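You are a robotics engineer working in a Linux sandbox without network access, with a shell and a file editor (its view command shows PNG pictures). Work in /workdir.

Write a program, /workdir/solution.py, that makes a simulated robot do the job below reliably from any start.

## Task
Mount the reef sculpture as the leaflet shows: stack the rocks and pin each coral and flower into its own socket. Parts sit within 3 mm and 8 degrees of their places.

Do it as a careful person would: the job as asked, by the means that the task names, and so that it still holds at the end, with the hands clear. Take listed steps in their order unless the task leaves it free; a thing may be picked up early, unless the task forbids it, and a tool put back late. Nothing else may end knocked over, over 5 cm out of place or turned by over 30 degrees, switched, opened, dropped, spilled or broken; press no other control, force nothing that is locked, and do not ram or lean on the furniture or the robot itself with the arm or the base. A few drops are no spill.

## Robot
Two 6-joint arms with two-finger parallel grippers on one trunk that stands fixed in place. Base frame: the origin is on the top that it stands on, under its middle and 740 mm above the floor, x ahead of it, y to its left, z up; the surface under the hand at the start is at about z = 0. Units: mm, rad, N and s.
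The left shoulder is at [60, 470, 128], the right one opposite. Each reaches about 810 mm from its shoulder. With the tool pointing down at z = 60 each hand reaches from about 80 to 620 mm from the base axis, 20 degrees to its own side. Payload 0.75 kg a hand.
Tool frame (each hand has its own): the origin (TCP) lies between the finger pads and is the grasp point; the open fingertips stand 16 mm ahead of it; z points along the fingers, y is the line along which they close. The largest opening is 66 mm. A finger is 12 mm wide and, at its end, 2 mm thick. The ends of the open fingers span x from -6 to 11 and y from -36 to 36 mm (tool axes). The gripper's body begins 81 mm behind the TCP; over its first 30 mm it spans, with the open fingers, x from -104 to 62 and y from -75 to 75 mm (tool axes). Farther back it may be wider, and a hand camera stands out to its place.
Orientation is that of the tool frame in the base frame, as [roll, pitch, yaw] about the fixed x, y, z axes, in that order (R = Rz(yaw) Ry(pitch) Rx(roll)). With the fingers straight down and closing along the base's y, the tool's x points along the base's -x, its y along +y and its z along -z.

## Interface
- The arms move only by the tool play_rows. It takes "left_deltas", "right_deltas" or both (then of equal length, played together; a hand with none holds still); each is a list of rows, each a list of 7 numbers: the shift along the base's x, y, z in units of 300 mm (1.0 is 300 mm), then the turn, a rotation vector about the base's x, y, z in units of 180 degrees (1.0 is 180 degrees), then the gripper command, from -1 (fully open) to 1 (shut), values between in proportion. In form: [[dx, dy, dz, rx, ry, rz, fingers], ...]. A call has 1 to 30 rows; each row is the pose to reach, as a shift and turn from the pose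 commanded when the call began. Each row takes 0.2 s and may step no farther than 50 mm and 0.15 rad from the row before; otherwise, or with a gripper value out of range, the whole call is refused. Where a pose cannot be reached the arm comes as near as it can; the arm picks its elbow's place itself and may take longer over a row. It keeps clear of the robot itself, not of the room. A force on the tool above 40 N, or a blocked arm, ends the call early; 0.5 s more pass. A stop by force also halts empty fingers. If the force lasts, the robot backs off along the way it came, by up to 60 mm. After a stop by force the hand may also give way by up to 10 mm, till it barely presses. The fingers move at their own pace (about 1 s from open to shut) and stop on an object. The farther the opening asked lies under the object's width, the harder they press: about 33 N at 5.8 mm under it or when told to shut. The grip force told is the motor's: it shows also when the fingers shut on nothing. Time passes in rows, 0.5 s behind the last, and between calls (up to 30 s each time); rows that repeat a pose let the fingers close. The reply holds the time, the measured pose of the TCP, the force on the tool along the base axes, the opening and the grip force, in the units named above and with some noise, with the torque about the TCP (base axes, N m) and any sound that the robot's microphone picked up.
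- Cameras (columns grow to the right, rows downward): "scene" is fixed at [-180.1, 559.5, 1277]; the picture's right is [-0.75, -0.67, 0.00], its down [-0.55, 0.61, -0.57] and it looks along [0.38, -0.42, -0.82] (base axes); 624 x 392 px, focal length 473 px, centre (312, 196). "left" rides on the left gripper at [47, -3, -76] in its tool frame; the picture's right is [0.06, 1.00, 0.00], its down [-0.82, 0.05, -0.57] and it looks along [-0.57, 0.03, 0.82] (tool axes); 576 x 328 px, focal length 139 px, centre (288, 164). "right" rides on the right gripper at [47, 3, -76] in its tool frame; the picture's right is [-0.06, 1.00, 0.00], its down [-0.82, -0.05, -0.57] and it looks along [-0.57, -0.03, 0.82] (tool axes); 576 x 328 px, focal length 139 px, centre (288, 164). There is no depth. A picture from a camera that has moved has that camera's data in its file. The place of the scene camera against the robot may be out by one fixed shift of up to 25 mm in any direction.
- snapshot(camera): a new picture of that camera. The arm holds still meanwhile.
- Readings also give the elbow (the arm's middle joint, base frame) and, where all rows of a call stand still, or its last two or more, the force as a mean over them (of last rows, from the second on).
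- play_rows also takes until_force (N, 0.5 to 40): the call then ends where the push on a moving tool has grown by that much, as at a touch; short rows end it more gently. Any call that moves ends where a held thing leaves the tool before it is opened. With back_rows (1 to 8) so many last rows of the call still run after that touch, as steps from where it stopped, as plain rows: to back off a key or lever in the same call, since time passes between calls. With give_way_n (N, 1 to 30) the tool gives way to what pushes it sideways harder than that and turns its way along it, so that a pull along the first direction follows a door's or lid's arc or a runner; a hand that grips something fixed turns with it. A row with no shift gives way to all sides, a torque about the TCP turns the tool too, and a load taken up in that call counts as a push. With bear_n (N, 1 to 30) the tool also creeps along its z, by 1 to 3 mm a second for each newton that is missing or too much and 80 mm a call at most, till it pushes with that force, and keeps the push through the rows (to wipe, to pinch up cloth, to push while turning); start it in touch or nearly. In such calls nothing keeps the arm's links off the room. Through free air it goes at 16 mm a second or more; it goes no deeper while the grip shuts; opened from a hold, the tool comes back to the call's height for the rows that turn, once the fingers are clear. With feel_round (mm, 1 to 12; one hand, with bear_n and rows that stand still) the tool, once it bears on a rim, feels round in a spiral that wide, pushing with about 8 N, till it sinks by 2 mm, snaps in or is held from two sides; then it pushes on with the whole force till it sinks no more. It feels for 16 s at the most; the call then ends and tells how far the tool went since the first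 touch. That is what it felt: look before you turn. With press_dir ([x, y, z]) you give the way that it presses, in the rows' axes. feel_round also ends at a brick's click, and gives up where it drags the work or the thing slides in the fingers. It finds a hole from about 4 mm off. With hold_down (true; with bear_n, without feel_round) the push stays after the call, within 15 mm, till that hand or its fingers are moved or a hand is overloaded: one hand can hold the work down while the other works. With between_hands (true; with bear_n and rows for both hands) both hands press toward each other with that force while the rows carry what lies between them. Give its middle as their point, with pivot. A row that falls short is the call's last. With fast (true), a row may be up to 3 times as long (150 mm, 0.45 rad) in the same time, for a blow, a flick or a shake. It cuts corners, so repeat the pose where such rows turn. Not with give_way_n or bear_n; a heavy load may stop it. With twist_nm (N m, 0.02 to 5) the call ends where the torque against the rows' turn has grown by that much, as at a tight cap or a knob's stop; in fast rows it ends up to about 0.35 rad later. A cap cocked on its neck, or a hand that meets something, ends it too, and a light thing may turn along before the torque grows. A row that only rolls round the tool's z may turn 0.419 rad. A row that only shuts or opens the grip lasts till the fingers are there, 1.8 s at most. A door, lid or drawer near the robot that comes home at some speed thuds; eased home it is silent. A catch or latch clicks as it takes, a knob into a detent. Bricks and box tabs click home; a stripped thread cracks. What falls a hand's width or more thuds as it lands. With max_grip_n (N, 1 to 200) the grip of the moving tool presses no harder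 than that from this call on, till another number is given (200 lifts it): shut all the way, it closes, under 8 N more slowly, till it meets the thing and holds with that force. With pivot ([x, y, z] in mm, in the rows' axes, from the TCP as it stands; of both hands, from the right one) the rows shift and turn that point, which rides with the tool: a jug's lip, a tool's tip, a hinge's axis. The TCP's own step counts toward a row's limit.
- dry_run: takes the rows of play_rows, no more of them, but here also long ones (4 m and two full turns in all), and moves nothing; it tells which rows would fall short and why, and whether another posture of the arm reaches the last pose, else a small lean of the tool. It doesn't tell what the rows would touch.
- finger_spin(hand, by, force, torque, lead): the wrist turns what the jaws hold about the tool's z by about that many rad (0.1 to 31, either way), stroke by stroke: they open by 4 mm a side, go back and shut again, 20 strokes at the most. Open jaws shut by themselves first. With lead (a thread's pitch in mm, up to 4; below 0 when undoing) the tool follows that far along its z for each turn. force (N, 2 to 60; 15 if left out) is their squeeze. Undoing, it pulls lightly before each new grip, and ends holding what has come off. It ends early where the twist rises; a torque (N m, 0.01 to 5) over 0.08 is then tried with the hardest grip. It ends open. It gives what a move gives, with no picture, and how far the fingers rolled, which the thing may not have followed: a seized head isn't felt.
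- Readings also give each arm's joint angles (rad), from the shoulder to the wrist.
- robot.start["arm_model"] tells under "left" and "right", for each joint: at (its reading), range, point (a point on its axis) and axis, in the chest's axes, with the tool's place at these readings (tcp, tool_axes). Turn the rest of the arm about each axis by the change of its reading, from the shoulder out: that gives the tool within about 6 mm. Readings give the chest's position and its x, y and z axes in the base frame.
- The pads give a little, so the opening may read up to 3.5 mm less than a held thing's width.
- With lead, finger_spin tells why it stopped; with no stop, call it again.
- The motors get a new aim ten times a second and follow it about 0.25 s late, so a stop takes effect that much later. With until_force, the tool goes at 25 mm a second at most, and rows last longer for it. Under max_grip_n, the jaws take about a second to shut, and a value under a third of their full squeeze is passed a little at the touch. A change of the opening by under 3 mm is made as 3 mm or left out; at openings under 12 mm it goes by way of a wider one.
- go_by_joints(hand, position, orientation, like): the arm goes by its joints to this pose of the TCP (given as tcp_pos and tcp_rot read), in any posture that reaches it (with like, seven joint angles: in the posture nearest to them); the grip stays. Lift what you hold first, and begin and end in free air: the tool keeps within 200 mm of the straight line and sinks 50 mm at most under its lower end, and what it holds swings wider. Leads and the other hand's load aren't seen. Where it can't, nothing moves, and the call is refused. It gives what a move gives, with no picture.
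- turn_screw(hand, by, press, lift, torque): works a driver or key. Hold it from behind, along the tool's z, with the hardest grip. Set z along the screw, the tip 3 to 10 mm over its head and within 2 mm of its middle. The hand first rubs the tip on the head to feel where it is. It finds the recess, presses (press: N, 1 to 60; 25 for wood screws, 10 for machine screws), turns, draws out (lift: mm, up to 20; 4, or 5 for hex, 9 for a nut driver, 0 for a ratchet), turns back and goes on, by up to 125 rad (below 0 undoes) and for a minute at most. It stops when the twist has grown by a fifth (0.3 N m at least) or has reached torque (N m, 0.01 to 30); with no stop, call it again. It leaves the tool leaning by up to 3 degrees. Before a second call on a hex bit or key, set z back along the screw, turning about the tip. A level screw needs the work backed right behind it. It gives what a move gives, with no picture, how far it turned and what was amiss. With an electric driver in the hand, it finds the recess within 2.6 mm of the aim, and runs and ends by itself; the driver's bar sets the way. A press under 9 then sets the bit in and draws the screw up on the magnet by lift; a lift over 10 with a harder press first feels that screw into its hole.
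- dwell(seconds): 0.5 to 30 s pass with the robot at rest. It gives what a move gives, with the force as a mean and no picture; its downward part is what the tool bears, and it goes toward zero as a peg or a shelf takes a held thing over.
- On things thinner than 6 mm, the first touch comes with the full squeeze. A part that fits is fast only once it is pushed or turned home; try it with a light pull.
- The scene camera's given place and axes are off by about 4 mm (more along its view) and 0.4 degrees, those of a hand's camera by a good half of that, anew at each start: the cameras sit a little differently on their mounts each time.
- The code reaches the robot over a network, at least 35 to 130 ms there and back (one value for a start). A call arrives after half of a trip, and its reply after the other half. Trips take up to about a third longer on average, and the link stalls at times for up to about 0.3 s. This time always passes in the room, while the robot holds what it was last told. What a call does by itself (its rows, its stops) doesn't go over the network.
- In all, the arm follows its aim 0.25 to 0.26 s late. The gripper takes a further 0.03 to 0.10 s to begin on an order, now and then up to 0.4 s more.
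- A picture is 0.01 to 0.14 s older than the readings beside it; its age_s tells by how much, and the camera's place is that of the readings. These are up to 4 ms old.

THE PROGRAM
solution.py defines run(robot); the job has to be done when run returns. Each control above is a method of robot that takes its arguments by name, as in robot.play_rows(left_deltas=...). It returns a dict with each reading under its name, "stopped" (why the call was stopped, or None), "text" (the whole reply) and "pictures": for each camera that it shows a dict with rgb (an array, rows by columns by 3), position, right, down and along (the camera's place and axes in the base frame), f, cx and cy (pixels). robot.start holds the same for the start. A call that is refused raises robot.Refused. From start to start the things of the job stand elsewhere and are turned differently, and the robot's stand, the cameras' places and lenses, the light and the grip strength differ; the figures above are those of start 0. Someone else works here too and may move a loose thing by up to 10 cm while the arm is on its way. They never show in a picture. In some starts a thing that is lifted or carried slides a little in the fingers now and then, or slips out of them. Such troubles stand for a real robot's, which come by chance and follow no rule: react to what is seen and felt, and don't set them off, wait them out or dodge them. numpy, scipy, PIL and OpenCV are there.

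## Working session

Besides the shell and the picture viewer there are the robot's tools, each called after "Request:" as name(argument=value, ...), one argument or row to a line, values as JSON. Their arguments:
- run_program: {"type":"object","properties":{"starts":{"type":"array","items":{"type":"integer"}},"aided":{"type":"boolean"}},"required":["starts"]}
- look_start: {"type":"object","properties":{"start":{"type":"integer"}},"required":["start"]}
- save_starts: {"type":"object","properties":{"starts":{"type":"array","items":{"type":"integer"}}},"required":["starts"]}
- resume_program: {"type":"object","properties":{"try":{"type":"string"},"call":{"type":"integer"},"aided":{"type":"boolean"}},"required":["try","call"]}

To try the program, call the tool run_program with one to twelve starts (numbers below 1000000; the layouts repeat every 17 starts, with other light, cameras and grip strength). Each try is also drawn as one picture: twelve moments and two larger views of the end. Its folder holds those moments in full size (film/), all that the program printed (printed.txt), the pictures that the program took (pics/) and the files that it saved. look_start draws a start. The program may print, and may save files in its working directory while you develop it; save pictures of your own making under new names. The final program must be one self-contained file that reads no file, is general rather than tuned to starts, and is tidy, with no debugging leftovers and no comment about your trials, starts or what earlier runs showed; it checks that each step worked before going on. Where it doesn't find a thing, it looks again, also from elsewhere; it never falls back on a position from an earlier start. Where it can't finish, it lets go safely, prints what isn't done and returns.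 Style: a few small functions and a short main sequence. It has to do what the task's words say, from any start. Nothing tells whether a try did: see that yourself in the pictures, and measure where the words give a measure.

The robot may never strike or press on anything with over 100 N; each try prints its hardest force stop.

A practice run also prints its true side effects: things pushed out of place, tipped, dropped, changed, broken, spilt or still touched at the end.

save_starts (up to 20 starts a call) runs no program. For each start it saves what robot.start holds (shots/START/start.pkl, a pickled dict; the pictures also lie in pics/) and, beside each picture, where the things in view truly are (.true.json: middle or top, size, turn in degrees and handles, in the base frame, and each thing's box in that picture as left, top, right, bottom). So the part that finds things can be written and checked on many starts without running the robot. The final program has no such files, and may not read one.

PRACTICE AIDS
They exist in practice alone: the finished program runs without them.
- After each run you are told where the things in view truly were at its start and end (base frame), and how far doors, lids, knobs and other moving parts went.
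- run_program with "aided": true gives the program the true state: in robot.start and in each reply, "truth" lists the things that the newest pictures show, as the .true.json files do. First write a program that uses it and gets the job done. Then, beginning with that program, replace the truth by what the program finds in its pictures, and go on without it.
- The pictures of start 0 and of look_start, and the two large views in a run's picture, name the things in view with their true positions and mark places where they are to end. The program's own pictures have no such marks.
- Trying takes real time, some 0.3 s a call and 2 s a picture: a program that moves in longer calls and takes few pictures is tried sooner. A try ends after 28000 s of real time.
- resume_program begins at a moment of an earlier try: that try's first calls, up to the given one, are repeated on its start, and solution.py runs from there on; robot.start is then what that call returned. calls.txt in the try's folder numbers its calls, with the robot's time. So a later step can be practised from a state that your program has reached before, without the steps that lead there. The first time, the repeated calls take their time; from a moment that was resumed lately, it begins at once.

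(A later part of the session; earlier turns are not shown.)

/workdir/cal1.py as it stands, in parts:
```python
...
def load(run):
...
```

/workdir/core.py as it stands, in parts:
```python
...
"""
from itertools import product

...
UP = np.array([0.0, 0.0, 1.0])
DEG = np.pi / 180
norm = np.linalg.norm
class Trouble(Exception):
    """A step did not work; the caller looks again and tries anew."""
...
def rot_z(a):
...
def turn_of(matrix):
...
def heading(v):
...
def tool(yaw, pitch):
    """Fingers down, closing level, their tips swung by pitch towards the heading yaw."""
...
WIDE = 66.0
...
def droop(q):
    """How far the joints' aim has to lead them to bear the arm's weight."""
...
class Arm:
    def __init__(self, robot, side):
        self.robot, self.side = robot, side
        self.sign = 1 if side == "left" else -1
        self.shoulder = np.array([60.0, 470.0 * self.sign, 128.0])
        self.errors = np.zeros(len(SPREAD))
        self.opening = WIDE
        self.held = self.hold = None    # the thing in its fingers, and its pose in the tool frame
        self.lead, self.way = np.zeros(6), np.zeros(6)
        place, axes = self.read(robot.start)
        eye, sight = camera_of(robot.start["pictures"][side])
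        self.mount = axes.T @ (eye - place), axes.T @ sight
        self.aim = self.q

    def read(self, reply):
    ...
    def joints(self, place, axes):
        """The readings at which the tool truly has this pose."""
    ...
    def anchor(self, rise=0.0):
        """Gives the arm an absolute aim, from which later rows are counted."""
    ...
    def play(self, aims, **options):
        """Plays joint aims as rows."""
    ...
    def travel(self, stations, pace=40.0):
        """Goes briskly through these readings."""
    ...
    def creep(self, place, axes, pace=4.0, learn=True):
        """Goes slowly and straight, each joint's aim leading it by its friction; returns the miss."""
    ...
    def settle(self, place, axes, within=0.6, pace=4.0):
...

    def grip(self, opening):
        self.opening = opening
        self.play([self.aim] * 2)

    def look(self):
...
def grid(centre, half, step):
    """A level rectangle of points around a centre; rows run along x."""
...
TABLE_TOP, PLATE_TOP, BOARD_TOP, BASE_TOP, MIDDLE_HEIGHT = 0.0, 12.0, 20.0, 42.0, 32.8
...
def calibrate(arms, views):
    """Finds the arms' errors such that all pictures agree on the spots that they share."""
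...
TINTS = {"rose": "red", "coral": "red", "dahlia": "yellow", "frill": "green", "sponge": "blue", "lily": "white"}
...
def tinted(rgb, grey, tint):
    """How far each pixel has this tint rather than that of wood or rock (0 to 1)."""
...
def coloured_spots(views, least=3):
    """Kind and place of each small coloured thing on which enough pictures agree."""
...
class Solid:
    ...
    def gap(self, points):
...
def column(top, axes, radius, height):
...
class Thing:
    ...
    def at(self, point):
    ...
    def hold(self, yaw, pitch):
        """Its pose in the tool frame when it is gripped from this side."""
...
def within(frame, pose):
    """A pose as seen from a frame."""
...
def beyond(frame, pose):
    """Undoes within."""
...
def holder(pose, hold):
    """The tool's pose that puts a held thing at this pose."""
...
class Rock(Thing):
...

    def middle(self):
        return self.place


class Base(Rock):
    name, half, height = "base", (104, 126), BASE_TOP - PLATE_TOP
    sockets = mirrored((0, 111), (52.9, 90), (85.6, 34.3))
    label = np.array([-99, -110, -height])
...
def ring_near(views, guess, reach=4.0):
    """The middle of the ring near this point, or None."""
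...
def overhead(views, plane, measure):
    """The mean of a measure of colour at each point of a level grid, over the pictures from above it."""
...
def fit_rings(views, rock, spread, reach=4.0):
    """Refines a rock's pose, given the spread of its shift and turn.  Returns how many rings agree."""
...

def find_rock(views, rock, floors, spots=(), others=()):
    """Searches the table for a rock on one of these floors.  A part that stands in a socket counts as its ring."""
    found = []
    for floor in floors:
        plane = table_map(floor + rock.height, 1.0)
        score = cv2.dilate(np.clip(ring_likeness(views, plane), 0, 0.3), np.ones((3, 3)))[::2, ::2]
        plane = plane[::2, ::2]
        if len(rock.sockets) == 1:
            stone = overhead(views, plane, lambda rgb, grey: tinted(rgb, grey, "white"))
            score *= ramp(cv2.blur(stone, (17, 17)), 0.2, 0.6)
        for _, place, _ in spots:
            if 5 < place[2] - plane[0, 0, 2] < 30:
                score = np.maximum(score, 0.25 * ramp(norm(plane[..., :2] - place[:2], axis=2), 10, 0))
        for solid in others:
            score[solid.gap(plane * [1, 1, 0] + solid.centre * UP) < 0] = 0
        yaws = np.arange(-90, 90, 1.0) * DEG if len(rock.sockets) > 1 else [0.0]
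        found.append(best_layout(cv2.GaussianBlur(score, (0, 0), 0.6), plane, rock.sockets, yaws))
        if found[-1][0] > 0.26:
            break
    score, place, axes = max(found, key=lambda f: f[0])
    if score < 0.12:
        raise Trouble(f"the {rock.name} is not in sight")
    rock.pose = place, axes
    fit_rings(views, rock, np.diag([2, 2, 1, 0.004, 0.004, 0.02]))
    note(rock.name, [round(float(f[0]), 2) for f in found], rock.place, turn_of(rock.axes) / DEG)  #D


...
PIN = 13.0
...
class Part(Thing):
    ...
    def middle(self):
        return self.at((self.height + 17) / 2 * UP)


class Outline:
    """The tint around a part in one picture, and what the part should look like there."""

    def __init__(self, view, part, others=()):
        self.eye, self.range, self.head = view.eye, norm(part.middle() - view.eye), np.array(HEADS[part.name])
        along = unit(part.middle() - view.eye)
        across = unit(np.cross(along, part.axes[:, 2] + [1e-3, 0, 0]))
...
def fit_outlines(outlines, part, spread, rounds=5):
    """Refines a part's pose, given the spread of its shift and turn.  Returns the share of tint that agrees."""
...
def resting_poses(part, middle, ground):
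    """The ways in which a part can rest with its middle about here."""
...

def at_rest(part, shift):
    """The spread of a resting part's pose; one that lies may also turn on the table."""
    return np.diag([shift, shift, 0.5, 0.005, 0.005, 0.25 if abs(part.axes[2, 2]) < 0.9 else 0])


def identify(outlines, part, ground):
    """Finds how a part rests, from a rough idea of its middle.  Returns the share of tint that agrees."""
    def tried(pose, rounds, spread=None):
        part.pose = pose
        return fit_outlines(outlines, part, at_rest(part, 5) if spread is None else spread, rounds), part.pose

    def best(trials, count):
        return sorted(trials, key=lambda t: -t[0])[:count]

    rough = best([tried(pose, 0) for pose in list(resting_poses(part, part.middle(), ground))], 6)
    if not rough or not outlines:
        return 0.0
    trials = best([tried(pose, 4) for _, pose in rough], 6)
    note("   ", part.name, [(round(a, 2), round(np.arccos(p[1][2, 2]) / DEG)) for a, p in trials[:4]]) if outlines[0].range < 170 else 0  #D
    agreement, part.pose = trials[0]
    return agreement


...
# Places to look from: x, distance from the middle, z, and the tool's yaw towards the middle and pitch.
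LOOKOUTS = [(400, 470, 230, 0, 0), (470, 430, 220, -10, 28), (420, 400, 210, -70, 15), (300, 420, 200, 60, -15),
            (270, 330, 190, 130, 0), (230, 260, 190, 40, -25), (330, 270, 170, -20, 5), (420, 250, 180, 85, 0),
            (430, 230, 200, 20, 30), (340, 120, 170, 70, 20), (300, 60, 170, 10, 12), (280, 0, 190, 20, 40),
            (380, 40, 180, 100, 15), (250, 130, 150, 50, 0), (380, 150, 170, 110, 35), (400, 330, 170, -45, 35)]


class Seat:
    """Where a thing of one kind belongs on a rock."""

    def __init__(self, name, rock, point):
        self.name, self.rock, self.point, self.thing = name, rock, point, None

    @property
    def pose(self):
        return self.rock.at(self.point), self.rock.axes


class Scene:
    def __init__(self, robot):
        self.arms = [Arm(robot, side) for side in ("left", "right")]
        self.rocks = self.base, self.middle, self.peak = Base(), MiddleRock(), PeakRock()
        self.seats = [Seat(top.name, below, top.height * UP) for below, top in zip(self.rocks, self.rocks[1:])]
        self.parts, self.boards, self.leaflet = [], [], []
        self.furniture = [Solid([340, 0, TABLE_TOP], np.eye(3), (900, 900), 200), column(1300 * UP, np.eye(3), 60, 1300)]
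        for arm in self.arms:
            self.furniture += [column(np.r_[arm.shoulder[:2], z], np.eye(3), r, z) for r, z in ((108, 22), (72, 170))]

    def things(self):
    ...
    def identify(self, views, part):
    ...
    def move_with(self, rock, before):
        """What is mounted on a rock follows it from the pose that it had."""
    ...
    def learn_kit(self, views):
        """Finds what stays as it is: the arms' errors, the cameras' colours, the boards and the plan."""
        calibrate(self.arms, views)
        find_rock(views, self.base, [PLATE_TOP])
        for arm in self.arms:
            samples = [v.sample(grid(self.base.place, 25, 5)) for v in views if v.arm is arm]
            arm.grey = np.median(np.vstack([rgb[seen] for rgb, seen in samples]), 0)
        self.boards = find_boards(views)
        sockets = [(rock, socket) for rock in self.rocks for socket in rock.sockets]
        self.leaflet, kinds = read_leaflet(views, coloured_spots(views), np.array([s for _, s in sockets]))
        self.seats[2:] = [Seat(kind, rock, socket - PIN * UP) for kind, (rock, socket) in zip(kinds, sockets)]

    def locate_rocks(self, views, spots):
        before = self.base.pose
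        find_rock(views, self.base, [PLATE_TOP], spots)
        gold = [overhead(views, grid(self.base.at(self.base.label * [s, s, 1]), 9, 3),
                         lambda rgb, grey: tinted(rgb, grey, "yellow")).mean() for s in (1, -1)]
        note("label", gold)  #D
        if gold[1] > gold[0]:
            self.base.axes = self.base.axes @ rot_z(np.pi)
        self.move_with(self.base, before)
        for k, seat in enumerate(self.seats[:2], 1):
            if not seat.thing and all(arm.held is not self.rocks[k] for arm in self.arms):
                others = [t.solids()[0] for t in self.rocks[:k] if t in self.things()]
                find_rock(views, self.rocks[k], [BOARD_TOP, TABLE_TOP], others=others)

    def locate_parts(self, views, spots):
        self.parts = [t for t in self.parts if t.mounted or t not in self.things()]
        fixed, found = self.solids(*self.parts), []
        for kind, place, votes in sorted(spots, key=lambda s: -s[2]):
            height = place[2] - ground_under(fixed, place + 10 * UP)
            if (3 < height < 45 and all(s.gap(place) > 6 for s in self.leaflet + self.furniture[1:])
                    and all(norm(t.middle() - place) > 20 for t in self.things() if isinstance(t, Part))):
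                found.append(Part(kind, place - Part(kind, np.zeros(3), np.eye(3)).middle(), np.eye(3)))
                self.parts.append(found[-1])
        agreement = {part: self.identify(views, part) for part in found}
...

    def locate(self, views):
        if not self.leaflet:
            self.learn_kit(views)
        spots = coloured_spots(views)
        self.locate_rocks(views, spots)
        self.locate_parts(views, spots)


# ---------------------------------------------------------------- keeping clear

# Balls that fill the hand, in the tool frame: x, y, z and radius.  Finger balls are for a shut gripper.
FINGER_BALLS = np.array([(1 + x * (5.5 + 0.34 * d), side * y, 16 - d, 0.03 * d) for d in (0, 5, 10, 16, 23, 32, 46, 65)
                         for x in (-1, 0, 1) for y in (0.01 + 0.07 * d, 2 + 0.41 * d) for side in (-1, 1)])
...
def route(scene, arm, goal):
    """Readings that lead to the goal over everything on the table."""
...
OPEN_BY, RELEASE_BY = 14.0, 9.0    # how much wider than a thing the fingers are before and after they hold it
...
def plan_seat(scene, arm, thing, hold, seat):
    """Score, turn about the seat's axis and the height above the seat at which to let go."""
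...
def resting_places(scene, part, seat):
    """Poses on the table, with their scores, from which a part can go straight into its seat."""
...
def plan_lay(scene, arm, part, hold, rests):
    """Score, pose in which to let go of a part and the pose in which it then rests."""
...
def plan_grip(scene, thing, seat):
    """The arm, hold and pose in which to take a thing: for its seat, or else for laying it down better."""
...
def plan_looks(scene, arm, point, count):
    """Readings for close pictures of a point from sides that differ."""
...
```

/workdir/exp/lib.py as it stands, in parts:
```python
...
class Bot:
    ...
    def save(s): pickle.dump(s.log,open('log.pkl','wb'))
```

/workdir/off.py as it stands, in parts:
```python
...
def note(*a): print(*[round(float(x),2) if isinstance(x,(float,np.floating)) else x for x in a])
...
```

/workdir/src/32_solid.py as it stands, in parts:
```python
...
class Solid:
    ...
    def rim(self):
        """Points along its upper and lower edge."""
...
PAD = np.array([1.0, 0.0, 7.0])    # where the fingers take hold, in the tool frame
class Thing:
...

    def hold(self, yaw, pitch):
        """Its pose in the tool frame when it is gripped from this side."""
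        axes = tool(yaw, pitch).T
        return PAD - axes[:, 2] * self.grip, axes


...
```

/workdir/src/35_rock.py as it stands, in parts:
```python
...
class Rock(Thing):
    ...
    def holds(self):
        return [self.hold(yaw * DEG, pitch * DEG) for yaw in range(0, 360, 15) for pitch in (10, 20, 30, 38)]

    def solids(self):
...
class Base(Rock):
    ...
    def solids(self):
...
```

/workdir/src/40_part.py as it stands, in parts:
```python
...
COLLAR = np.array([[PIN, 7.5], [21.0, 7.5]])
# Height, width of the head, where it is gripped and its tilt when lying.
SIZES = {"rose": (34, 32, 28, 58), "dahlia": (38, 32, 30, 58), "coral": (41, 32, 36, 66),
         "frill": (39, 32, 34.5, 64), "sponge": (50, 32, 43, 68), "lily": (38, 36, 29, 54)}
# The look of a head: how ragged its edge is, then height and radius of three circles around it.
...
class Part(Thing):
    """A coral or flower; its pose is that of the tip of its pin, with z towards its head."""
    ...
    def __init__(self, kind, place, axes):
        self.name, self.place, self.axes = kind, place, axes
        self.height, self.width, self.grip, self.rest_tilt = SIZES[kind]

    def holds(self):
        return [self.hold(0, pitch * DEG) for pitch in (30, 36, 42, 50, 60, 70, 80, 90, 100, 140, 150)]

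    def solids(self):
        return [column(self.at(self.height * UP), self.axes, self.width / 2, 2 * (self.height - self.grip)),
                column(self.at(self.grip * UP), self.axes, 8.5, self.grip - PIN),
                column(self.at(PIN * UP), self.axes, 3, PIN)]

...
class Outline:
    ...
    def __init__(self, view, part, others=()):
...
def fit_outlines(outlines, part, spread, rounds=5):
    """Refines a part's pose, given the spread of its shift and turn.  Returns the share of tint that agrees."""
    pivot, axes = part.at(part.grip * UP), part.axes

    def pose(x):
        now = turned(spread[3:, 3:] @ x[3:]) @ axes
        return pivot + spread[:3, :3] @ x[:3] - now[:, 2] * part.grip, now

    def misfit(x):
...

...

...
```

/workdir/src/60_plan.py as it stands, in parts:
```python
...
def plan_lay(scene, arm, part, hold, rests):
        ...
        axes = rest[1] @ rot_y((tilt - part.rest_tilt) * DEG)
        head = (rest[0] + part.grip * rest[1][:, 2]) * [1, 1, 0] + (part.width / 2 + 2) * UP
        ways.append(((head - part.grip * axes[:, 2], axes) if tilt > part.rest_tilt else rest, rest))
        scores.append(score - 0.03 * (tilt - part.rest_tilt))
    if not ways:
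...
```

```bash
cd /workdir; export OMP_NUM_THREADS=1 OPENBLAS_NUM_THREADS=1; python3 - <<'E'
p='src/50_scene.py';s=open(p).read()
a=s.index('LOOKOUTS = ');b=s.index('class Seat')
s=s[:a]+'''LOOKOUTS = [
    (180, 200, 170, 30, -20), (180, 160, 170, 0, -20), (140, 200, 170, -30, -20), (260, 240, 170, -90, -20),
    (330, 450, 170, -70, 30), (400, 330, 170, -45, 35), (280, 0, 200, 20, 40), (300, 60, 190, 10, 12),
    (430, 230, 190, 20, 30), (340, 120, 180, 70, 25), (380, 40, 190, 100, 15), (380, 150, 190, 110, 35),
    (270, 330, 170, 130, 15), (220, 360, 170, 150, -20), (220, 480, 170, 120, -20), (220, 480, 170, 90, -20),
    (460, 440, 170, 90, -20), (460, 440, 170, 120, -20), (540, 360, 170, 150, -20), (580, 440, 170, 90, -20),
    (620, 400, 200, 30, 20), (620, 400, 200, 0, 20), (540, 400, 170, -60, -20), (470, 430, 200, -10, 28)]


'''+s[b:]
s=s.replace('''        for arm in self.arms:
            self.furniture += [column(np.r_[arm.shoulder[:2], z], np.eye(3), r, z) for r, z in ((108, 22), (72, 170))]
''','''        self.furniture += self.feet()

    def feet(self):
        return [column(np.r_[(arm.shoulder + arm.errors[6:9])[:2], z], np.eye(3), r, z)
                for arm in self.arms for r, z in ((108, 22), (72, 170))]
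''')
s=s.replace('''        calibrate(self.arms, views)
''','''        calibrate(self.arms, views)
        np.save("cal.npy", [arm.errors for arm in self.arms])  #D
        self.furniture[2:] = self.feet()
''')
a=s.index('    def locate_rocks');b=s.index('    def locate_parts')
s=s[:a]+'''    def locate_base(self, views, spots):
        before = self.base.pose
        find_rock(views, self.base, [PLATE_TOP], spots)
        gold = [overhead(views, grid(self.base.at(self.base.label * [s, s, 1]), 9, 3),
                         lambda rgb, grey: tinted(rgb, grey, "yellow")).mean() for s in (1, -1)]
        if gold[1] > gold[0] + 0.05:
            self.base.axes = self.base.axes @ rot_z(np.pi)
        self.move_with(self.base, before)

    def locate_rocks(self, views):
        for k, rock in enumerate(self.rocks):
            if k and not rock.mounted:
                floors = [BOARD_TOP, TABLE_TOP] + [below.place[2] for below in self.rocks[:k]]
                find_rock(views, rock, floors, taken=[below.at(s) for below in self.rocks[:k] for s in below.sockets])

'''+s[b:]
s=s.replace('''            if (3 < height < 45 and''','''            if (-3 < height < 45 and norm(place - self.base.at(self.base.label)) > 12 and''').replace("and all(s.gap(place) > 6 for s in self.leaflet + self.furniture[1:])","\n                    and all(s.gap(place) > 6 for s in self.leaflet + self.furniture[1:])").replace("> 12 \n","> 12\n")
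s=s[:s.index('    def locate(self')]+'''    def locate(self, views):
        """Finds everything anew; while a hand is full, only the base."""
        if not self.leaflet:
            self.learn_kit(views)
        spots = coloured_spots(views)
        self.locate_base(views, spots)
        if not any(arm.held for arm in self.arms):
            self.locate_rocks(views)
            self.locate_parts(views, spots)


'''
open(p,'w').write(s)
p='src/35_rock.py';s=open(p).read()
s=s.replace("spots=(), others=()):","spots=(), taken=()):").replace('''        for solid in others:
            score[solid.gap(plane * [1, 1, 0] + solid.centre * UP) < 0] = 0
''','''        for ring in taken:
            score[norm(plane - ring, axis=2) < 24] = 0
''')
s=s.replace('''    def middle(self):
        return self.place
''','''    def middle(self):
        return self.place

    def refit(self, scene, views, spread):
        """Refines its pose; tells whether it is there."""
        return fit_rings(views, self, spread) >= min(2, len(self.sockets))
''')
open(p,'w').write(s)
p='src/40_part.py';s=open(p).read()
s=s.replace('''        return self.at((self.height + 17) / 2 * UP)
''','''        return self.at((self.height + 17) / 2 * UP)

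    def refit(self, scene, views, spread):
        """Refines its pose; tells whether it is there."""
        outlines, before = scene.outlines(views, self), self.pose
        agreement = fit_outlines(outlines, self, spread, 7) if outlines else 0.0
        note("      fit", self.name, agreement, within(before, self.pose)[0], turn_of(within(before, self.pose)[1]) / DEG)  #D
        return agreement > 0.4
''')
s=s.replace('''def at_rest(part, shift):
    """The spread of a resting part's pose; one that lies may also turn on the table."""
    return np.diag([shift, shift, 0.5, 0.005, 0.005, 0.25 if abs(part.axes[2, 2]) < 0.9 else 0])
''','''def at_rest(thing, shift):
    """The spread of a resting thing's pose.  A part that lies may also turn on the table."""
    turn = 0.02 if isinstance(thing, Rock) else 0.25 * (abs(thing.axes[2, 2]) < 0.9)
    return np.diag([shift, shift, 0.3, 0.003, 0.003, turn])
''')
s=s.replace('''    def tried(pose, rounds, spread=None):
        part.pose = pose
        return fit_outlines(outlines, part, at_rest(part, 5) if spread is None else spread, rounds), part.pose
''','''    def tried(pose, rounds):
        part.pose = pose
        return fit_outlines(outlines, part, at_rest(part, 5), rounds), part.pose
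''').replace('''    rough = best([tried(pose, 0) for pose in list(resting_poses(part, part.middle(), ground))], 6)
    if not rough or not outlines:
        return 0.0
''','''    poses = list(resting_poses(part, part.middle(), ground))
    if not poses or not outlines:
        return 0.0
    rough = best([tried(pose, 1) for pose in poses], 6)
''').replace(" if outlines[0].range < 170 else 0  #D"," if outlines[0].range < 150 else 0  #D")
open(p,'w').write(s)
E
cat > src/70_act.py <<'E'
# ---------------------------------------------------------------- going and looking

def park(scene, arm):
    goal = arm.joints([300, 470 * arm.sign, 260], tool(0, 0))
    if abs(goal - arm.q).max() > 0.12:
        arm.travel(route(scene, arm, goal))


def go(scene, arm, goal):
    """Takes an arm to these readings, once the other one is out of the way."""
    park(scene, scene.arms[arm is scene.arms[0]])
    arm.travel(route(scene, arm, goal))


def look_from(scene, arm, stations):
    views = []
    for q in stations:
        go(scene, arm, q)
        views.append(arm.look())
    return views


def survey(scene):
    """Looks over the table with the free hands."""
    views = []
    for arm in scene.arms:
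        if not arm.held:
            arm.opening = WIDE
            views += look_from(scene, arm, [arm.joints([x, y * arm.sign, z], tool(-yaw * arm.sign * DEG, pitch * DEG))
                                            for x, y, z, yaw, pitch in LOOKOUTS])
    scene.locate(views)


def look_around(scene, point, count=3):
    """Close pictures of a point, by the arm on its side."""
    arm = min(scene.arms, key=lambda a: norm(a.shoulder - point) + 0.2 * norm(a.pose()[0] - point))
    arm.opening = WIDE
    return look_from(scene, arm, plan_looks(scene, arm, point, count))


def examine(scene, thing):
    """Measures from close by how a loose thing rests, and its neighbours too."""
    views = look_around(scene, thing.middle())
    if isinstance(thing, Rock):
        found = thing.refit(scene, views, at_rest(thing, 3))
    else:
        guess = thing.middle()
        others = [part for part in scene.parts if part is not thing]
        spots = [place for kind, place, _ in coloured_spots(views, 2) if TINTS[kind] == TINTS[thing.name]
                 and norm(place - guess) < min([50] + [norm(place - part.middle()) for part in others])]
        trials = []
        for middle in spots[:2] + [guess]:
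            thing.place = thing.place + middle - thing.middle()
            trials.append((scene.identify(views, thing), thing.pose))
            if trials[-1][0] > 0.6:
                break
        agreement, thing.pose = max(trials, key=lambda trial: trial[0])
        found = agreement > 0.4
        for part in others:
            if not part.mounted and norm(part.middle() - thing.middle()) < 70:
                before = part.pose
                if len(scene.outlines(views, part)) < 2 or scene.identify(views, part) < 0.4:
                    part.pose = before
    note("examined", thing.name, found, thing.place, round(np.arccos(thing.axes[2, 2]) / DEG), round(heading(thing.axes[:, 2]) / DEG))  #D
    if not found:
        raise Trouble(f"the {thing.name} is not where it was")


# ---------------------------------------------------------------- handling things

HOVER = 35.0
SEARCH = [(0, 0), (2.5, 0), (-2.5, 0), (0, 2.5), (0, -2.5), (4.5, 0), (-4.5, 0)]


def check_hold(scene, arm, view=None):
    """Makes sure that the thing is still in the fingers, and measures how it sits there."""
    thing = arm.held
    if arm.width < thing.width - 12:
        arm.held = None
        raise Trouble(f"the {thing.name} has slipped out")
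    view = view or arm.look()
    thing.pose = beyond(view.tool, arm.hold)
    spread = np.kron(np.eye(2), view.tool[1]) * [1.5, 0.7, 1.5, 0.02, 0.05, 0.02]
    if thing.refit(scene, [view], spread):
        note("      hold", within(view.tool, thing.pose)[0] - arm.hold[0], turn_of(within(view.tool, thing.pose)[1] @ arm.hold[1].T) / DEG, arm.width)  #D
        arm.hold = within(view.tool, thing.pose)
    else:
        note("      hold not seen")  #D


def pick(scene, thing, seat):
    examine(scene, thing)
    arm, hold, thing.pose = plan_grip(scene, thing, seat)
    arm.opening = min(thing.width + OPEN_BY, WIDE)
    place, axes = holder(thing.pose, hold)
    go(scene, arm, arm.joints(place + HOVER * UP, axes))
    expected = thing.place
    if not thing.refit(scene, [arm.look()], at_rest(thing, 3)) or norm(thing.place - expected) > 8:
        raise Trouble(f"the {thing.name} is not where it was")
    place, axes = holder(thing.pose, hold)
    arm.settle(place + 22 * UP, axes, 1.2)
    arm.creep(place + 8 * UP, axes)
    arm.settle(place, axes, 0.8)
    note("      at grip", arm.pose()[0] - place)  #D
    arm.look()  #D
    arm.grip(0)
    if abs(arm.width - thing.width) > 7:
        raise Trouble(f"the fingers missed the {thing.name}")
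    offset, turn = within(arm.pose(), thing.pose)
    arm.held, arm.hold, arm.origin = thing, (offset - (offset + thing.grip * turn[:, 2]) * [0, 1, 0], turn), thing.pose
    arm.creep(arm.pose()[0] + 16 * UP, axes, 3.0)
    arm.creep(place + HOVER * UP, axes, 6.0)
    check_hold(scene, arm)


def lower(arm, place, axes):
    """Lowers the tool gently to a pose; returns by how much it is held up."""
    short = arm.creep(place, axes, 2.5, learn=False)[2]
    return short if short < 0.5 else arm.creep(place - 3 * UP, axes, learn=False)[2] - 3


def let_go(arm, by):
    """Eases off, opens the fingers and draws them up."""
    width = arm.width
    arm.ease()
    arm.grip(min(width + by, WIDE))
    arm.held = None
    place, axes = arm.pose()
    arm.creep(place + HOVER * UP, axes, 5.0, learn=False)


def sighted(scene, view, seat):
    """The pose of a seat as this picture shows it, or None."""
    rock = copy(seat.rock)
    rings = fit_rings([view], rock, np.diag([2, 2, 0.5, 0.002, 0.002, 0.01]))
    if seat.name not in TINTS:
        return (rock.at(seat.point), rock.axes) if rings >= 2 else None
    ring = ring_near([view], rock.at(seat.point + PIN * UP), 3.0)
    return None if ring is None else (ring - PIN * UP, rock.axes)


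def set_in(scene, arm, seat, turn, short):
    """Brings the held thing over its seat, feels it in and lets go."""
    thing, target = arm.held, seat.pose

    def over(height, aside=0.0):
        return holder((target[0] + height * UP + aside, target[1] @ rot_z(turn)), arm.hold)

    go(scene, arm, arm.joints(*over(thing.entry + 32)))
    for height in (14, 4):
        view = arm.look()
        check_hold(scene, arm, view)
        seen = sighted(scene, view, seat)
        note("      seat", None if seen is None else seen[0] - target[0])  #D
        if seen is None and height > 10:
            raise Trouble(f"the place of the {thing.name} is not where it was")
        target = seen or target
        arm.settle(*over(thing.entry + height), 1.5 if height > 10 else 0.5)
    forwards = rot_z(heading(-over(0)[1][:, 0]))
    for step in SEARCH:
        aside = forwards[:, :2] @ step
        if any(step):
            arm.settle(*over(thing.entry + 4, aside), 0.5)
        note("      over", step, arm.pose()[0] - over(thing.entry + 4, aside)[0])  #D
        arm.look()  #D
        a = lower(arm, *over(max(thing.entry - 7, short), aside))
        b = lower(arm, *over(short, aside)) if a < 2.5 else 99
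        note("      in", a, b, arm.pose()[0] - over(short, aside)[0])  #D
        arm.look()  #D
        if b < 3:
            thing.pose = target
            let_go(arm, RELEASE_BY)
            return
        arm.creep(*over(thing.entry + 7, aside), learn=False)
    arm.creep(*over(thing.entry + 25), learn=False)
    raise Trouble(f"the {thing.name} does not go in")


def put_down(scene, arm, seat):
    """Sets a rock back where it was; lays a part on the table, where it can be gripped for its seat."""
    thing = arm.held
    pose = rest = arm.origin
    if isinstance(thing, Part):
        score, way = plan_lay(scene, arm, thing, arm.hold, resting_places(scene, thing, seat))
        note("lay", score, way and way[1][0])  #D
        if score > -np.inf:
            pose, rest = way
    place, axes = holder(pose, arm.hold)
    go(scene, arm, arm.joints(place + HOVER * UP, axes))
    arm.settle(place + 8 * UP, axes, 1.5)
    lower(arm, place, axes)
    thing.pose = rest
    let_go(arm, OPEN_BY)


def is_seated(scene, thing, seat, views):
    """Measures whether a thing sits in its seat."""
    thing.pose = seat.pose
    if isinstance(thing, Rock):
        rock = copy(seat.rock)
        spread = np.diag([2, 2, 2, 0.02, 0.02, 0.02])
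        there = rock.refit(scene, views, at_rest(rock, 2)) and thing.refit(scene, views, spread)
        offset, turn = within((rock.at(seat.point), rock.axes), thing.pose)
        thing.pose = beyond(seat.pose, (offset, turn))
        note("seated", thing.name, there, offset, turn_of(turn) / DEG)  #D
        return there and norm(offset) < 2.5 and norm(turn_of(turn)) < 4 * DEG
    there = thing.refit(scene, views, np.diag([0.6, 0.6, 3, 0.01, 0.01, 0]))
    rise = thing.place[2] - seat.pose[0][2]
    note("seated", thing.name, there, thing.place - seat.pose[0])  #D
    return there and rise < 2.5


E
cat > src/90_main.py <<'E'
# ---------------------------------------------------------------- the job

def thing_for(scene, seat):
    """The loose thing for a seat; parts of one kind are shared out so that they travel least sideways."""
    if seat.name not in TINTS:
        return next(rock for rock in scene.rocks if rock.name == seat.name)
    seats = [s for s in scene.seats if s.name == seat.name and not s.thing]
    parts = [p for p in scene.parts if p.name == seat.name and not p.mounted]
    cost = np.subtract.outer([s.pose[0][1] for s in seats], [p.place[1] for p in parts]) ** 2
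    for i, j in zip(*linear_sum_assignment(cost)):
        if seats[i] is seat:
            return parts[j]
    raise Trouble(f"no loose {seat.name} is in sight")


def advance(scene, seat, regrip):
    """Takes the next step towards filling a seat."""
    arm = next((arm for arm in scene.arms if arm.held), None)
    if arm is None:
        return pick(scene, thing_for(scene, seat), seat)
    thing = arm.held
    score, way = plan_seat(scene, arm, thing, arm.hold, seat)
    note("seat plan", score, way)  #D
    if score < -3 or regrip:
        return put_down(scene, arm, seat)
    set_in(scene, arm, seat, *way)
    if not is_seated(scene, thing, seat, [arm.look()] if isinstance(thing, Part) else look_around(scene, thing.place)):
        raise Trouble(f"the {thing.name} does not sit right")
    thing.mounted, seat.thing = True, thing


def back_off(scene):
    """After trouble: frees empty fingers and lifts the hands."""
    for arm in scene.arms:
        if arm.held and arm.width < arm.held.width - 12:
            arm.held = None
        if not arm.held and arm.opening < 1:
            arm.grip(min(max(arm.width + OPEN_BY, 46), WIDE))
        place, axes = arm.pose()
        if place[2] < 150:
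            arm.creep(place + 25 * UP, axes, 6.0, learn=False)


def fill(scene, seat):
    note("=====", seat.name, seat.rock.name, seat.point)  #D
    misses = 0
    for _ in range(10):
        try:
            advance(scene, seat, misses > 1)
        except Trouble as trouble:
            note("TROUBLE", trouble)  #D
            misses += 1
            back_off(scene)
            survey(scene)
        if seat.thing:
            return
        misses *= any(arm.held for arm in scene.arms)


def run(robot):
    scene = Scene(robot)
    for arm in scene.arms:
        arm.anchor()
    survey(scene)
    for seat in scene.seats[:2] + sorted(scene.seats[2:], key=lambda s: (round(s.pose[0][2] / 20), -s.point[0])):
        fill(scene, seat)
    for arm in scene.arms:
        park(scene, arm)
    robot.snapshot(camera="scene")  #D
    note("open", [seat.name for seat in scene.seats if not seat.thing])  #D
E
python3 - <<'E'
p='/workdir/src/10_arm.py';s=open(p).read()
s=s.replace("from itertools import product","from copy import copy\nfrom itertools import product")
s=s.replace('''        self.held = self.hold = None    # the thing in its fingers, and its pose in the tool frame
''','''        self.held = self.hold = self.origin = None    # what it holds, its pose in the tool frame and where it was
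''')
s=s.replace('''    def grip(self, opening):''','''    def ease(self):
        """Stops pressing on what the tool touches."""
        self.lead = np.zeros(6)
        self.play([self.q + droop(self.q)] * 2)

    def grip(self, opening):''')
open(p,'w').write(s)
E
cat > build.sh <<'E'
#!/bin/bash
cd /workdir; cat src/[0-9]*.py > core.py
if [ "$1" = dev ]; then cat core.py exp/wrap.py > solution.py; fi
if [ "$1" = final ]; then grep -v '#D$' core.py > solution.py; fi
E
./build.sh dev; cat > t3.py <<'E'
from off import *
for s in (0,9):
    S=pickle.load(open(f'v/scene{s}.pkl','rb'))
    for a in S.arms: a.q=a.joints([300,470*a.sign,260],tool(0,0));a.width=66
    for seat in S.seats[:2] + sorted(S.seats[2:], key=lambda s: (round(s.pose[0][2] / 20), -s.point[0])):
        t=time.time()
        try:
            th=thing_for(S,seat);print('==',seat.name,seat.point,th.place,round(np.arccos(th.axes[2,2])/DEG))
            for k in range(3):
                arm,hold,th.pose=plan_grip(S,th,seat);arm.held=th;sc,way=plan_seat(S,arm,th,hold,seat);note('   seat',sc,way and (round(way[0]/DEG),way[1]))
                if sc>-3: break
                sc,way=plan_lay(S,arm,th,hold,resting_places(S,th,seat));note('   lay',sc,way[1][0]);th.pose=way[1];arm.held=None
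            arm.held=None
        except Trouble as e: print('TROUBLE',e);continue
        th.pose=seat.pose;th.mounted=True;seat.thing=th;note('   t',time.time()-t)
E
time python3 t3.py | awk '{printf "%s%s",(/^==/?"\n":" | "),$0}' | sed 's/  */ /g'
```

```text
== middle rock [ 0. 0. 32.8] [455.8 247.14 52.94] 0 | grip middle rock left score 9.61 pick 7.39 hold 20.0 | seat 7.39 (0, 0.0) | t 0.47
== peak rock [ 0. 0. 37.] [254.98 183.77 56.97] 0 | grip peak rock left score 9.74 pick 7.89 hold 20.0 | seat 7.38 (0, 0.0) | t 0.55
== frill [ 85.6 -34.3 -13. ] [ 473.81 -419.04 7.36] 0 | grip frill right score 8.26 pick 6.95 hold 36.0 | seat 6.17 (140, 0.0) | t 0.37
== rose [ 85.6 34.3 -13. ] [ 654.11 -338.64 -0.43] 0 | grip rose right score 0.98 pick 7.42 hold 30.0 | seat -inf (0, 0.0) | lay 0.75 [ 110.67 -116.16 2.5 ] | grip rose left score 2.33 pick 6.79 hold 42.0 | seat 0.29 (240, 0.0) | t 4.0
== coral [ 52.9 -90. -13. ] [ 665.2 -412.96 -0.29] 0 | grip coral right score 9.01 pick 7.39 hold 36.0 | seat 6.8 (90, 0.0) | t 0.38
== sponge [ 52.9 90. -13. ] [256.18 333.61 6.8 ] 0 | grip sponge left score 8.95 pick 7.19 hold 36.0 | seat 6.8 (270, 0.0) | t 0.34
== dahlia [ 0. -111. -13.] [ 334.65 -574.94 -0.28] 0 | grip dahlia right score 8.46 pick 7.15 hold 30.0 | seat 6.32 (70, 0.0) | t 0.47
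== dahlia [ 0. 111. -13.] [329.44 501.78 15.63] 90 | grip dahlia left score 6.73 pick 5.43 hold 60.0 | seat 5.1 (250, 0.0) | t 0.2
== sponge [-52.9 -90. -13. ] [ 400.93 -268.19 7.09] 0 | grip sponge right score 9.19 pick 7.22 hold 30.0 | seat 7.03 (70, 0.0) | t 0.39
== frill [-52.9 90. -13. ] [170.61 336.89 0.11] 0 | grip frill left score 9.35 pick 7.18 hold 30.0 | seat 7.23 (300, 0.0) | t 0.25
== rose [-85.6 -34.3 -13. ] [ 324.99 -341.54 6.71] 0 | grip rose right score 5.91 pick 4.33 hold 30.0 | seat 5.26 (40, 3.0) | t 0.31
== coral [-85.6 34.3 -13. ] [437.14 447.82 40.26] 180 | TROUBLE the coral cannot be gripped where it is
== coral [ 43.8 -35.8 -13. ] [336.15 259.05 6.74] 0 | grip coral left score 8.54 pick 7.18 hold 30.0 | seat 6.39 (320, 0.0) | t 0.19
== dahlia [ 43.8 35.8 -13. ] [ 590.63 -316.39 -0.25] 0 | grip dahlia right score 5.87 pick 7.61 hold 30.0 | seat 3.59 (40, 6.0) | t 0.2
== rose [ 0. -64.1 -13. ] [ 249.7 -416.31 6.86] 0 | grip rose right score 6.44 pick 4.73 hold 30.0 | seat 5.7 (50, 3.0) | t 0.29
== sponge [ 0. 64.1 -13. ] [ 250.59 -266.85 7.07] 0 | grip sponge right score 9.11 pick 7.25 hold 30.0 | seat 6.94 (70, 0.0) | t 0.26
== lily [ 0. 0. -13.] [ 444.32 -481.71 -0.17] 0 | grip lily right score 8.06 pick 6.82 hold 36.0 | seat 6.01 (60, 3.0) | t 0.24
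== frill [-43.8 -35.8 -13. ] [ 224.01 -476.66 0.13] 0 | grip frill right score 9.36 pick 7.18 hold 30.0 | seat 7.25 (60, 0.0) | t 0.28 | TROUBLE no loose rose is in sight
== middle rock [ 0. 0. 32.8] [445.07 248.97 52.95] 0 | grip middle rock left score 9.63 pick 7.4 hold 20.0 | seat 7.41 (0, 0.0) | t 0.44
== peak rock [ 0. 0. 37.] [244.49 185.89 57.01] 0 | grip peak rock left score 9.76 pick 7.87 hold 20.0 | seat 7.4 (0, 0.0) | t 0.45
== frill [ 85.6 -34.3 -13. ] [ 580.15 -364.2 -0.01] 0 | grip frill right score 8.52 pick 7.01 hold 36.0 | seat 6.42 (140, 0.0) | t 0.22
== rose [ 85.6 34.3 -13. ] [ 314.34 -339.39 6.7 ] 0 | grip rose right score 1.12 pick 4.58 hold 50.0 | seat -inf (0, 0.0) | lay 1.75 [136.76 -98.37 2.5 ] | grip rose left score 3.27 pick 6.8 hold 42.0 | seat 1.23 (240, 0.0) | t 4.46
== coral [ 52.9 -90. -13. ] [ 497.87 -181.68 -0.07] 0 | grip coral right score 8.9 pick 7.01 hold 36.0 | seat 6.8 (90, 0.0) | t 0.55
== sponge [ 52.9 90. -13. ] [164.36 293.38 -0.31] 0 | grip sponge left score 8.89 pick 7.14 hold 36.0 | seat 6.75 (270, 0.0) | t 0.39
== dahlia [ 0. -111. -13.] [ 244.31 -515.89 -0.36] 0 | grip dahlia right score 8.52 pick 7.11 hold 36.0 | seat 6.39 (80, 0.0) | t 0.61
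== dahlia [ 0. 111. -13.] [258.35 492.19 37.73] 180 | TROUBLE the dahlia cannot be gripped where it is
== sponge [-52.9 -90. -13. ] [ 389.79 -265.86 6.81] 0 | grip sponge right score 9.03 pick 7.22 hold 30.0 | seat 6.86 (80, 0.0) | t 0.66
== frill [-52.9 90. -13. ] [245.46 260.72 7.17] 0 | grip frill left score 9.29 pick 7.24 hold 30.0 | seat 7.12 (300, 0.0) | t 0.58
== rose [-85.6 -34.3 -13. ] [ 239.25 -413.8 6.84] 0 | grip rose right score 6.21 pick 4.64 hold 30.0 | seat 5.23 (40, 3.0) | t 0.56
== coral [-85.6 34.3 -13. ] [326.86 335.19 6.74] 0 | grip coral left score 9.0 pick 6.96 hold 36.0 | seat 6.92 (320, 0.0) | t 0.45
== coral [ 43.8 -35.8 -13. ] [325.69 260.75 6.69] 0 | grip coral left score 8.58 pick 7.2 hold 30.0 | seat 6.42 (320, 0.0) | t 0.37
== dahlia [ 43.8 35.8 -13. ] [ 604.2 -295.67 -0.08] 0 | grip dahlia right score 6.83 pick 6.87 hold 36.0 | seat -0.58 (40, 6.0) | t 1.97
== rose [ 0. -64.1 -13. ] [ 434.52 -476. -0.66] 0 | grip rose right score 7.75 pick 6.92 hold 30.0 | seat 5.67 (60, 3.0) | t 0.59
== sponge [ 0. 64.1 -13. ] [ 239.59 -264.48 6.83] 0 | grip sponge right score 9.14 pick 7.28 hold 30.0 | seat 6.96 (70, 0.0) | t 0.5
== lily [ 0. 0. -13.] [ 515.69 -447.81 2.38] 54 | grip lily right score 8.19 pick 7.17 hold 36.0 | seat 6.04 (60, 3.0) | t 0.43
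== frill [-43.8 -35.8 -13. ] [ 388.91 -545.42 -0.08] 0 | grip frill right score 9.28 pick 7.11 hold 30.0 | seat 7.24 (60, 0.0) | t 0.56
== rose [-43.8 35.8 -13. ] [ 117.39 -300.2 -0.41] 0 | grip rose right score 7.2 pick 7.13 hold 36.0 | seat 5.07 (10, 3.0) | t 0.46
real	0m24.070s
user	0m22.460s
sys	0m1.565s
```

```bash
cd /workdir; export OMP_NUM_THREADS=1 OPENBLAS_NUM_THREADS=1; python3 - <<'E'
p='src/40_part.py';s=open(p).read()
s=s.replace('''# Height, width of the head, where it is gripped and its tilt when lying.
SIZES = {"rose": (34, 32, 28, 58), "dahlia": (38, 32, 30, 58), "coral": (41, 32, 36, 66),
         "frill": (39, 32, 34.5, 64), "sponge": (50, 32, 43, 68), "lily": (38, 36, 29, 54)}''','''# Height, where the wide part of the head begins, its width, where it is gripped and the tilt when lying.
SIZES = {"rose": (34, 22, 32, 31, 58), "dahlia": (38, 22, 32, 32, 58), "coral": (41, 32, 32, 37.5, 66),
         "frill": (39, 30, 32, 36, 64), "sponge": (50, 35, 32, 44, 68), "lily": (38, 22, 36, 31, 54)}''')
s=s.replace("self.height, self.width, self.grip, self.rest_tilt","self.height, self.neck, self.width, self.grip, self.rest_tilt")
s=s.replace('''        return [self.hold(0, pitch * DEG) for pitch in (30, 36, 42, 50, 60, 70, 80, 90, 100, 140, 150)]
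''','''        return ([self.hold(0, pitch * DEG, self.grip) for pitch in (30, 36, 42, 50, 60, 70, 80, 90, 100)]
                + [self.hold(0, pitch * DEG, self.height - 13) for pitch in (140, 150)])
''')
s=s.replace('''self.width / 2, 2 * (self.height - self.grip)),
                column(self.at(self.grip * UP), self.axes, 8.5, self.grip - PIN),''','''self.width / 2, self.height - self.neck),
                column(self.at(self.neck * UP), self.axes, 8.5, self.neck - PIN),''')
s=s.replace('''    pivot, axes = part.at(part.grip * UP), part.axes
''','''    lever = (part.neck + part.height) / 2
    pivot, axes = part.at(lever * UP), part.axes
''').replace("now[:, 2] * part.grip, now","now[:, 2] * lever, now")
open(p,'w').write(s)
p='src/32_solid.py';s=open(p).read()
s=s.replace('''    def hold(self, yaw, pitch):
        """Its pose in the tool frame when it is gripped from this side."""
        axes = tool(yaw, pitch).T
        return PAD - axes[:, 2] * self.grip, axes''','''    @staticmethod
    def hold(yaw, pitch, height):
        """Its pose in the tool frame when it is gripped from this side and at this height."""
        axes = tool(yaw, pitch).T
        return PAD - axes[:, 2] * height, axes''')
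open(p,'w').write(s)
p='src/35_rock.py';s=open(p).read()
s=s.replace("self.hold(yaw * DEG, pitch * DEG) for","self.hold(yaw * DEG, pitch * DEG, self.grip) for")
open(p,'w').write(s)
p='src/60_plan.py';s=open(p).read()
s=s.replace('''        head = (rest[0] + part.grip * rest[1][:, 2]) * [1, 1, 0] + (part.width / 2 + 2) * UP
        ways.append(((head - part.grip * axes[:, 2], axes) if tilt > part.rest_tilt else rest, rest))
''','''        tip = rest[0] + part.neck * (rest[1][:, 2] - axes[:, 2])
        lowest = min(solid.rim()[:, 2].min() for solid in Part(part.name, tip, axes).solids())
        ways.append(((tip + (TABLE_TOP + 0.5 - lowest) * UP, axes), rest))
''')
open(p,'w').write(s)
E
./build.sh dev; cat > t3.py <<'E'
from off import *
for s in (0,7,15):
    S=pickle.load(open(f'v/scene{s}.pkl','rb'))
    for p in S.parts: p.__init__(p.name,p.place,p.axes)
    for a in S.arms: a.q=a.joints([300,470*a.sign,260],tool(0,0));a.width=66
    for seat in S.seats[:2] + sorted(S.seats[2:], key=lambda s: (round(s.pose[0][2] / 20), -s.point[0])):
        t=time.time();out=[];core.note=lambda *a:out.append(' '.join(str(round(float(x),1)) if isinstance(x,float) else str(x) for x in a));n=core.note
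        try:
            th=thing_for(S,seat);n('==',seat.name,seat.point,th.place.round(),round(np.arccos(th.axes[2,2])/DEG))
            for k in range(3):
                arm,hold,th.pose=plan_grip(S,th,seat);arm.held=th;sc,way=plan_seat(S,arm,th,hold,seat);n('seat',sc,way and (round(way[0]/DEG),way[1]))
                if sc>-3: break
                sc,way=plan_lay(S,arm,th,hold,resting_places(S,th,seat));n('lay',sc,way[1][0].round(),round(np.arccos(way[0][1][2,2])/DEG));th.pose=way[1];arm.held=None
            arm.held=None
        except Trouble as e: print(out,'TROUBLE',e);continue
        if len(out)>3 or sc<4: print(' | '.join(out))
        th.pose=seat.pose;th.mounted=True;seat.thing=th
E
time python3 t3.py | sed 's/  */ /g'
```

```text
== rose [ 85.6 34.3 -13. ] [ 654. -339. -0.] 0 | grip rose right score 1.0 pick 7.4 hold 30.0 | seat -inf (0, 0.0) | lay 0.7 [ 111. -116. 2.] 58 | grip rose left score 2.3 pick 6.8 hold 42.0 | seat 0.2 (240, 0.0)
== coral [-85.6 34.3 -13. ] [437. 448. 40.] 180 | grip coral left score 2.4 pick 1.1 hold 140.0 | seat -inf None | lay 6.2 [135. 87. 2.] 100 | grip coral left score 9.0 pick 7.0 hold 36.0 | seat 6.9 (320, 0.0)
[] TROUBLE no loose rose is in sight
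== rose [ 85.6 34.3 -13. ] [ 469. -339. 6.] 0 | grip rose right score 1.8 pick 6.9 hold 30.0 | seat -inf (0, 0.0) | lay 1.8 [137. -98. 2.] 58 | grip rose left score 3.3 pick 6.8 hold 42.0 | seat 1.3 (240, 0.0)
== dahlia [ 0. 111. -13.] [305. 443. 37.] 180 | grip dahlia left score 2.8 pick 1.6 hold 140.0 | seat -inf None | lay 6.0 [189. 56. 2.] 100 | grip dahlia left score 9.1 pick 7.2 hold 30.0 | seat 6.9 (290, 0.0)
['== rose [-43.8 35.8 -13. ] [ 598. -317. 16.] 90'] TROUBLE the rose cannot be gripped where it is
== rose [ 85.6 34.3 -13. ] [ 55. -327. -0.] 0 | grip rose right score 1.9 pick 7.2 hold 30.0 | seat -inf (0, 0.0) | lay 1.7 [137. -98. 2.] 58 | grip rose left score 3.3 pick 6.8 hold 42.0 | seat 1.2 (240, 0.0)
== rose [-85.6 -34.3 -13. ] [ 324. -524. 33.] 180 | grip rose right score 2.8 pick 1.6 hold 140.0 | seat -inf None | lay 6.0 [ 177. -102. 2.] 100 | grip rose right score 9.0 pick 7.0 hold 36.0 | seat 6.9 (30, 0.0)
real	0m34.823s
user	0m32.487s
sys	0m2.264s
```

Request:
run_program(
  starts=[3],
  aided=true,
)

```text
start 3: the program ran to its end; ended at 643 s after 466 calls; force stops 0; side effects: none; picture: runs/008_start3/film.png
truly, at the start (base frame, mm): reef base middle [350.0, 60.0, 27.0], turned -90.0 degrees; middle rock middle [445.0, 350.0, 46.0], turned -84.0 degrees; peak rock middle [245.0, 285.0, 39.0], turned -90.0 degrees; pinned rose middle [70.0, -265.0, 17.0], turned 145.0 degrees; pinned tube sponge middle [245.0, 435.0, 32.0], turned 51.0 degrees; pinned dahlia middle [395.0, -240.0, 26.0], turned 114.0 degrees; pinned branch coral middle [372.0, 493.0, 20.0], turned -8.0 degrees; pinned lettuce coral middle [490.0, -373.0, 20.0], turned -129.0 degrees; pinned rose middle [529.0, -194.0, 17.0], turned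 97.0 degrees; pinned tube sponge middle [395.0, -165.0, 32.0], turned 67.0 degrees; pinned dahlia middle [325.0, 285.0, 26.0], turned 4.0 degrees; pinned lettuce coral middle [245.0, 360.0, 27.0], turned 98.0 degrees; pinned branch coral middle [478.0, -443.0, 20.0], turned 107.0 degrees; pinned lettuce coral middle [320.0, -315.0, 27.0], turned 20.0 degrees; pinned rose middle [189.0, -247.0, 17.0], turned -55.0 degrees; pinned branch coral middle [302.0, 587.0, 20.0], turned -41.0 degrees
truly, at the end (base frame, mm): reef base middle [350.0, 60.0, 27.0], turned -90.0 degrees; middle rock middle [323.0, 79.0, 76.0], turned -92.0 degrees; peak rock middle [245.0, 285.0, 39.0], turned -90.0 degrees; pinned rose middle [70.0, -265.0, 17.0], turned 145.0 degrees; pinned tube sponge middle [245.0, 435.0, 32.0], turned 51.0 degrees; pinned dahlia middle [395.0, -240.0, 26.0], turned 114.0 degrees; pinned branch coral middle [372.0, 493.0, 20.0], turned -8.0 degrees; pinned lettuce coral middle [490.0, -373.0, 20.0], turned -129.0 degrees; pinned rose middle [529.0, -194.0, 17.0], turned 97.0 degrees; pinned tube sponge middle [395.0, -165.0, 32.0], turned 67.0 degrees; pinned dahlia middle [325.0, 285.0, 26.0], turned 4.0 degrees; pinned lettuce coral middle [245.0, 360.0, 27.0], turned 98.0 degrees; pinned branch coral middle [478.0, -443.0, 20.0], turned 107.0 degrees; pinned lettuce coral middle [320.0, -315.0, 27.0], turned 20.0 degrees; pinned rose middle [189.0, -247.0, 17.0], turned -55.0 degrees; pinned branch coral middle [302.0, 587.0, 20.0], turned -41.0 degrees
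  File "solution.py", line 1097, in route
    raise Trouble(f"the {arm.side} arm finds no free way")
<run_path>.Trouble: the left arm finds no free way
```

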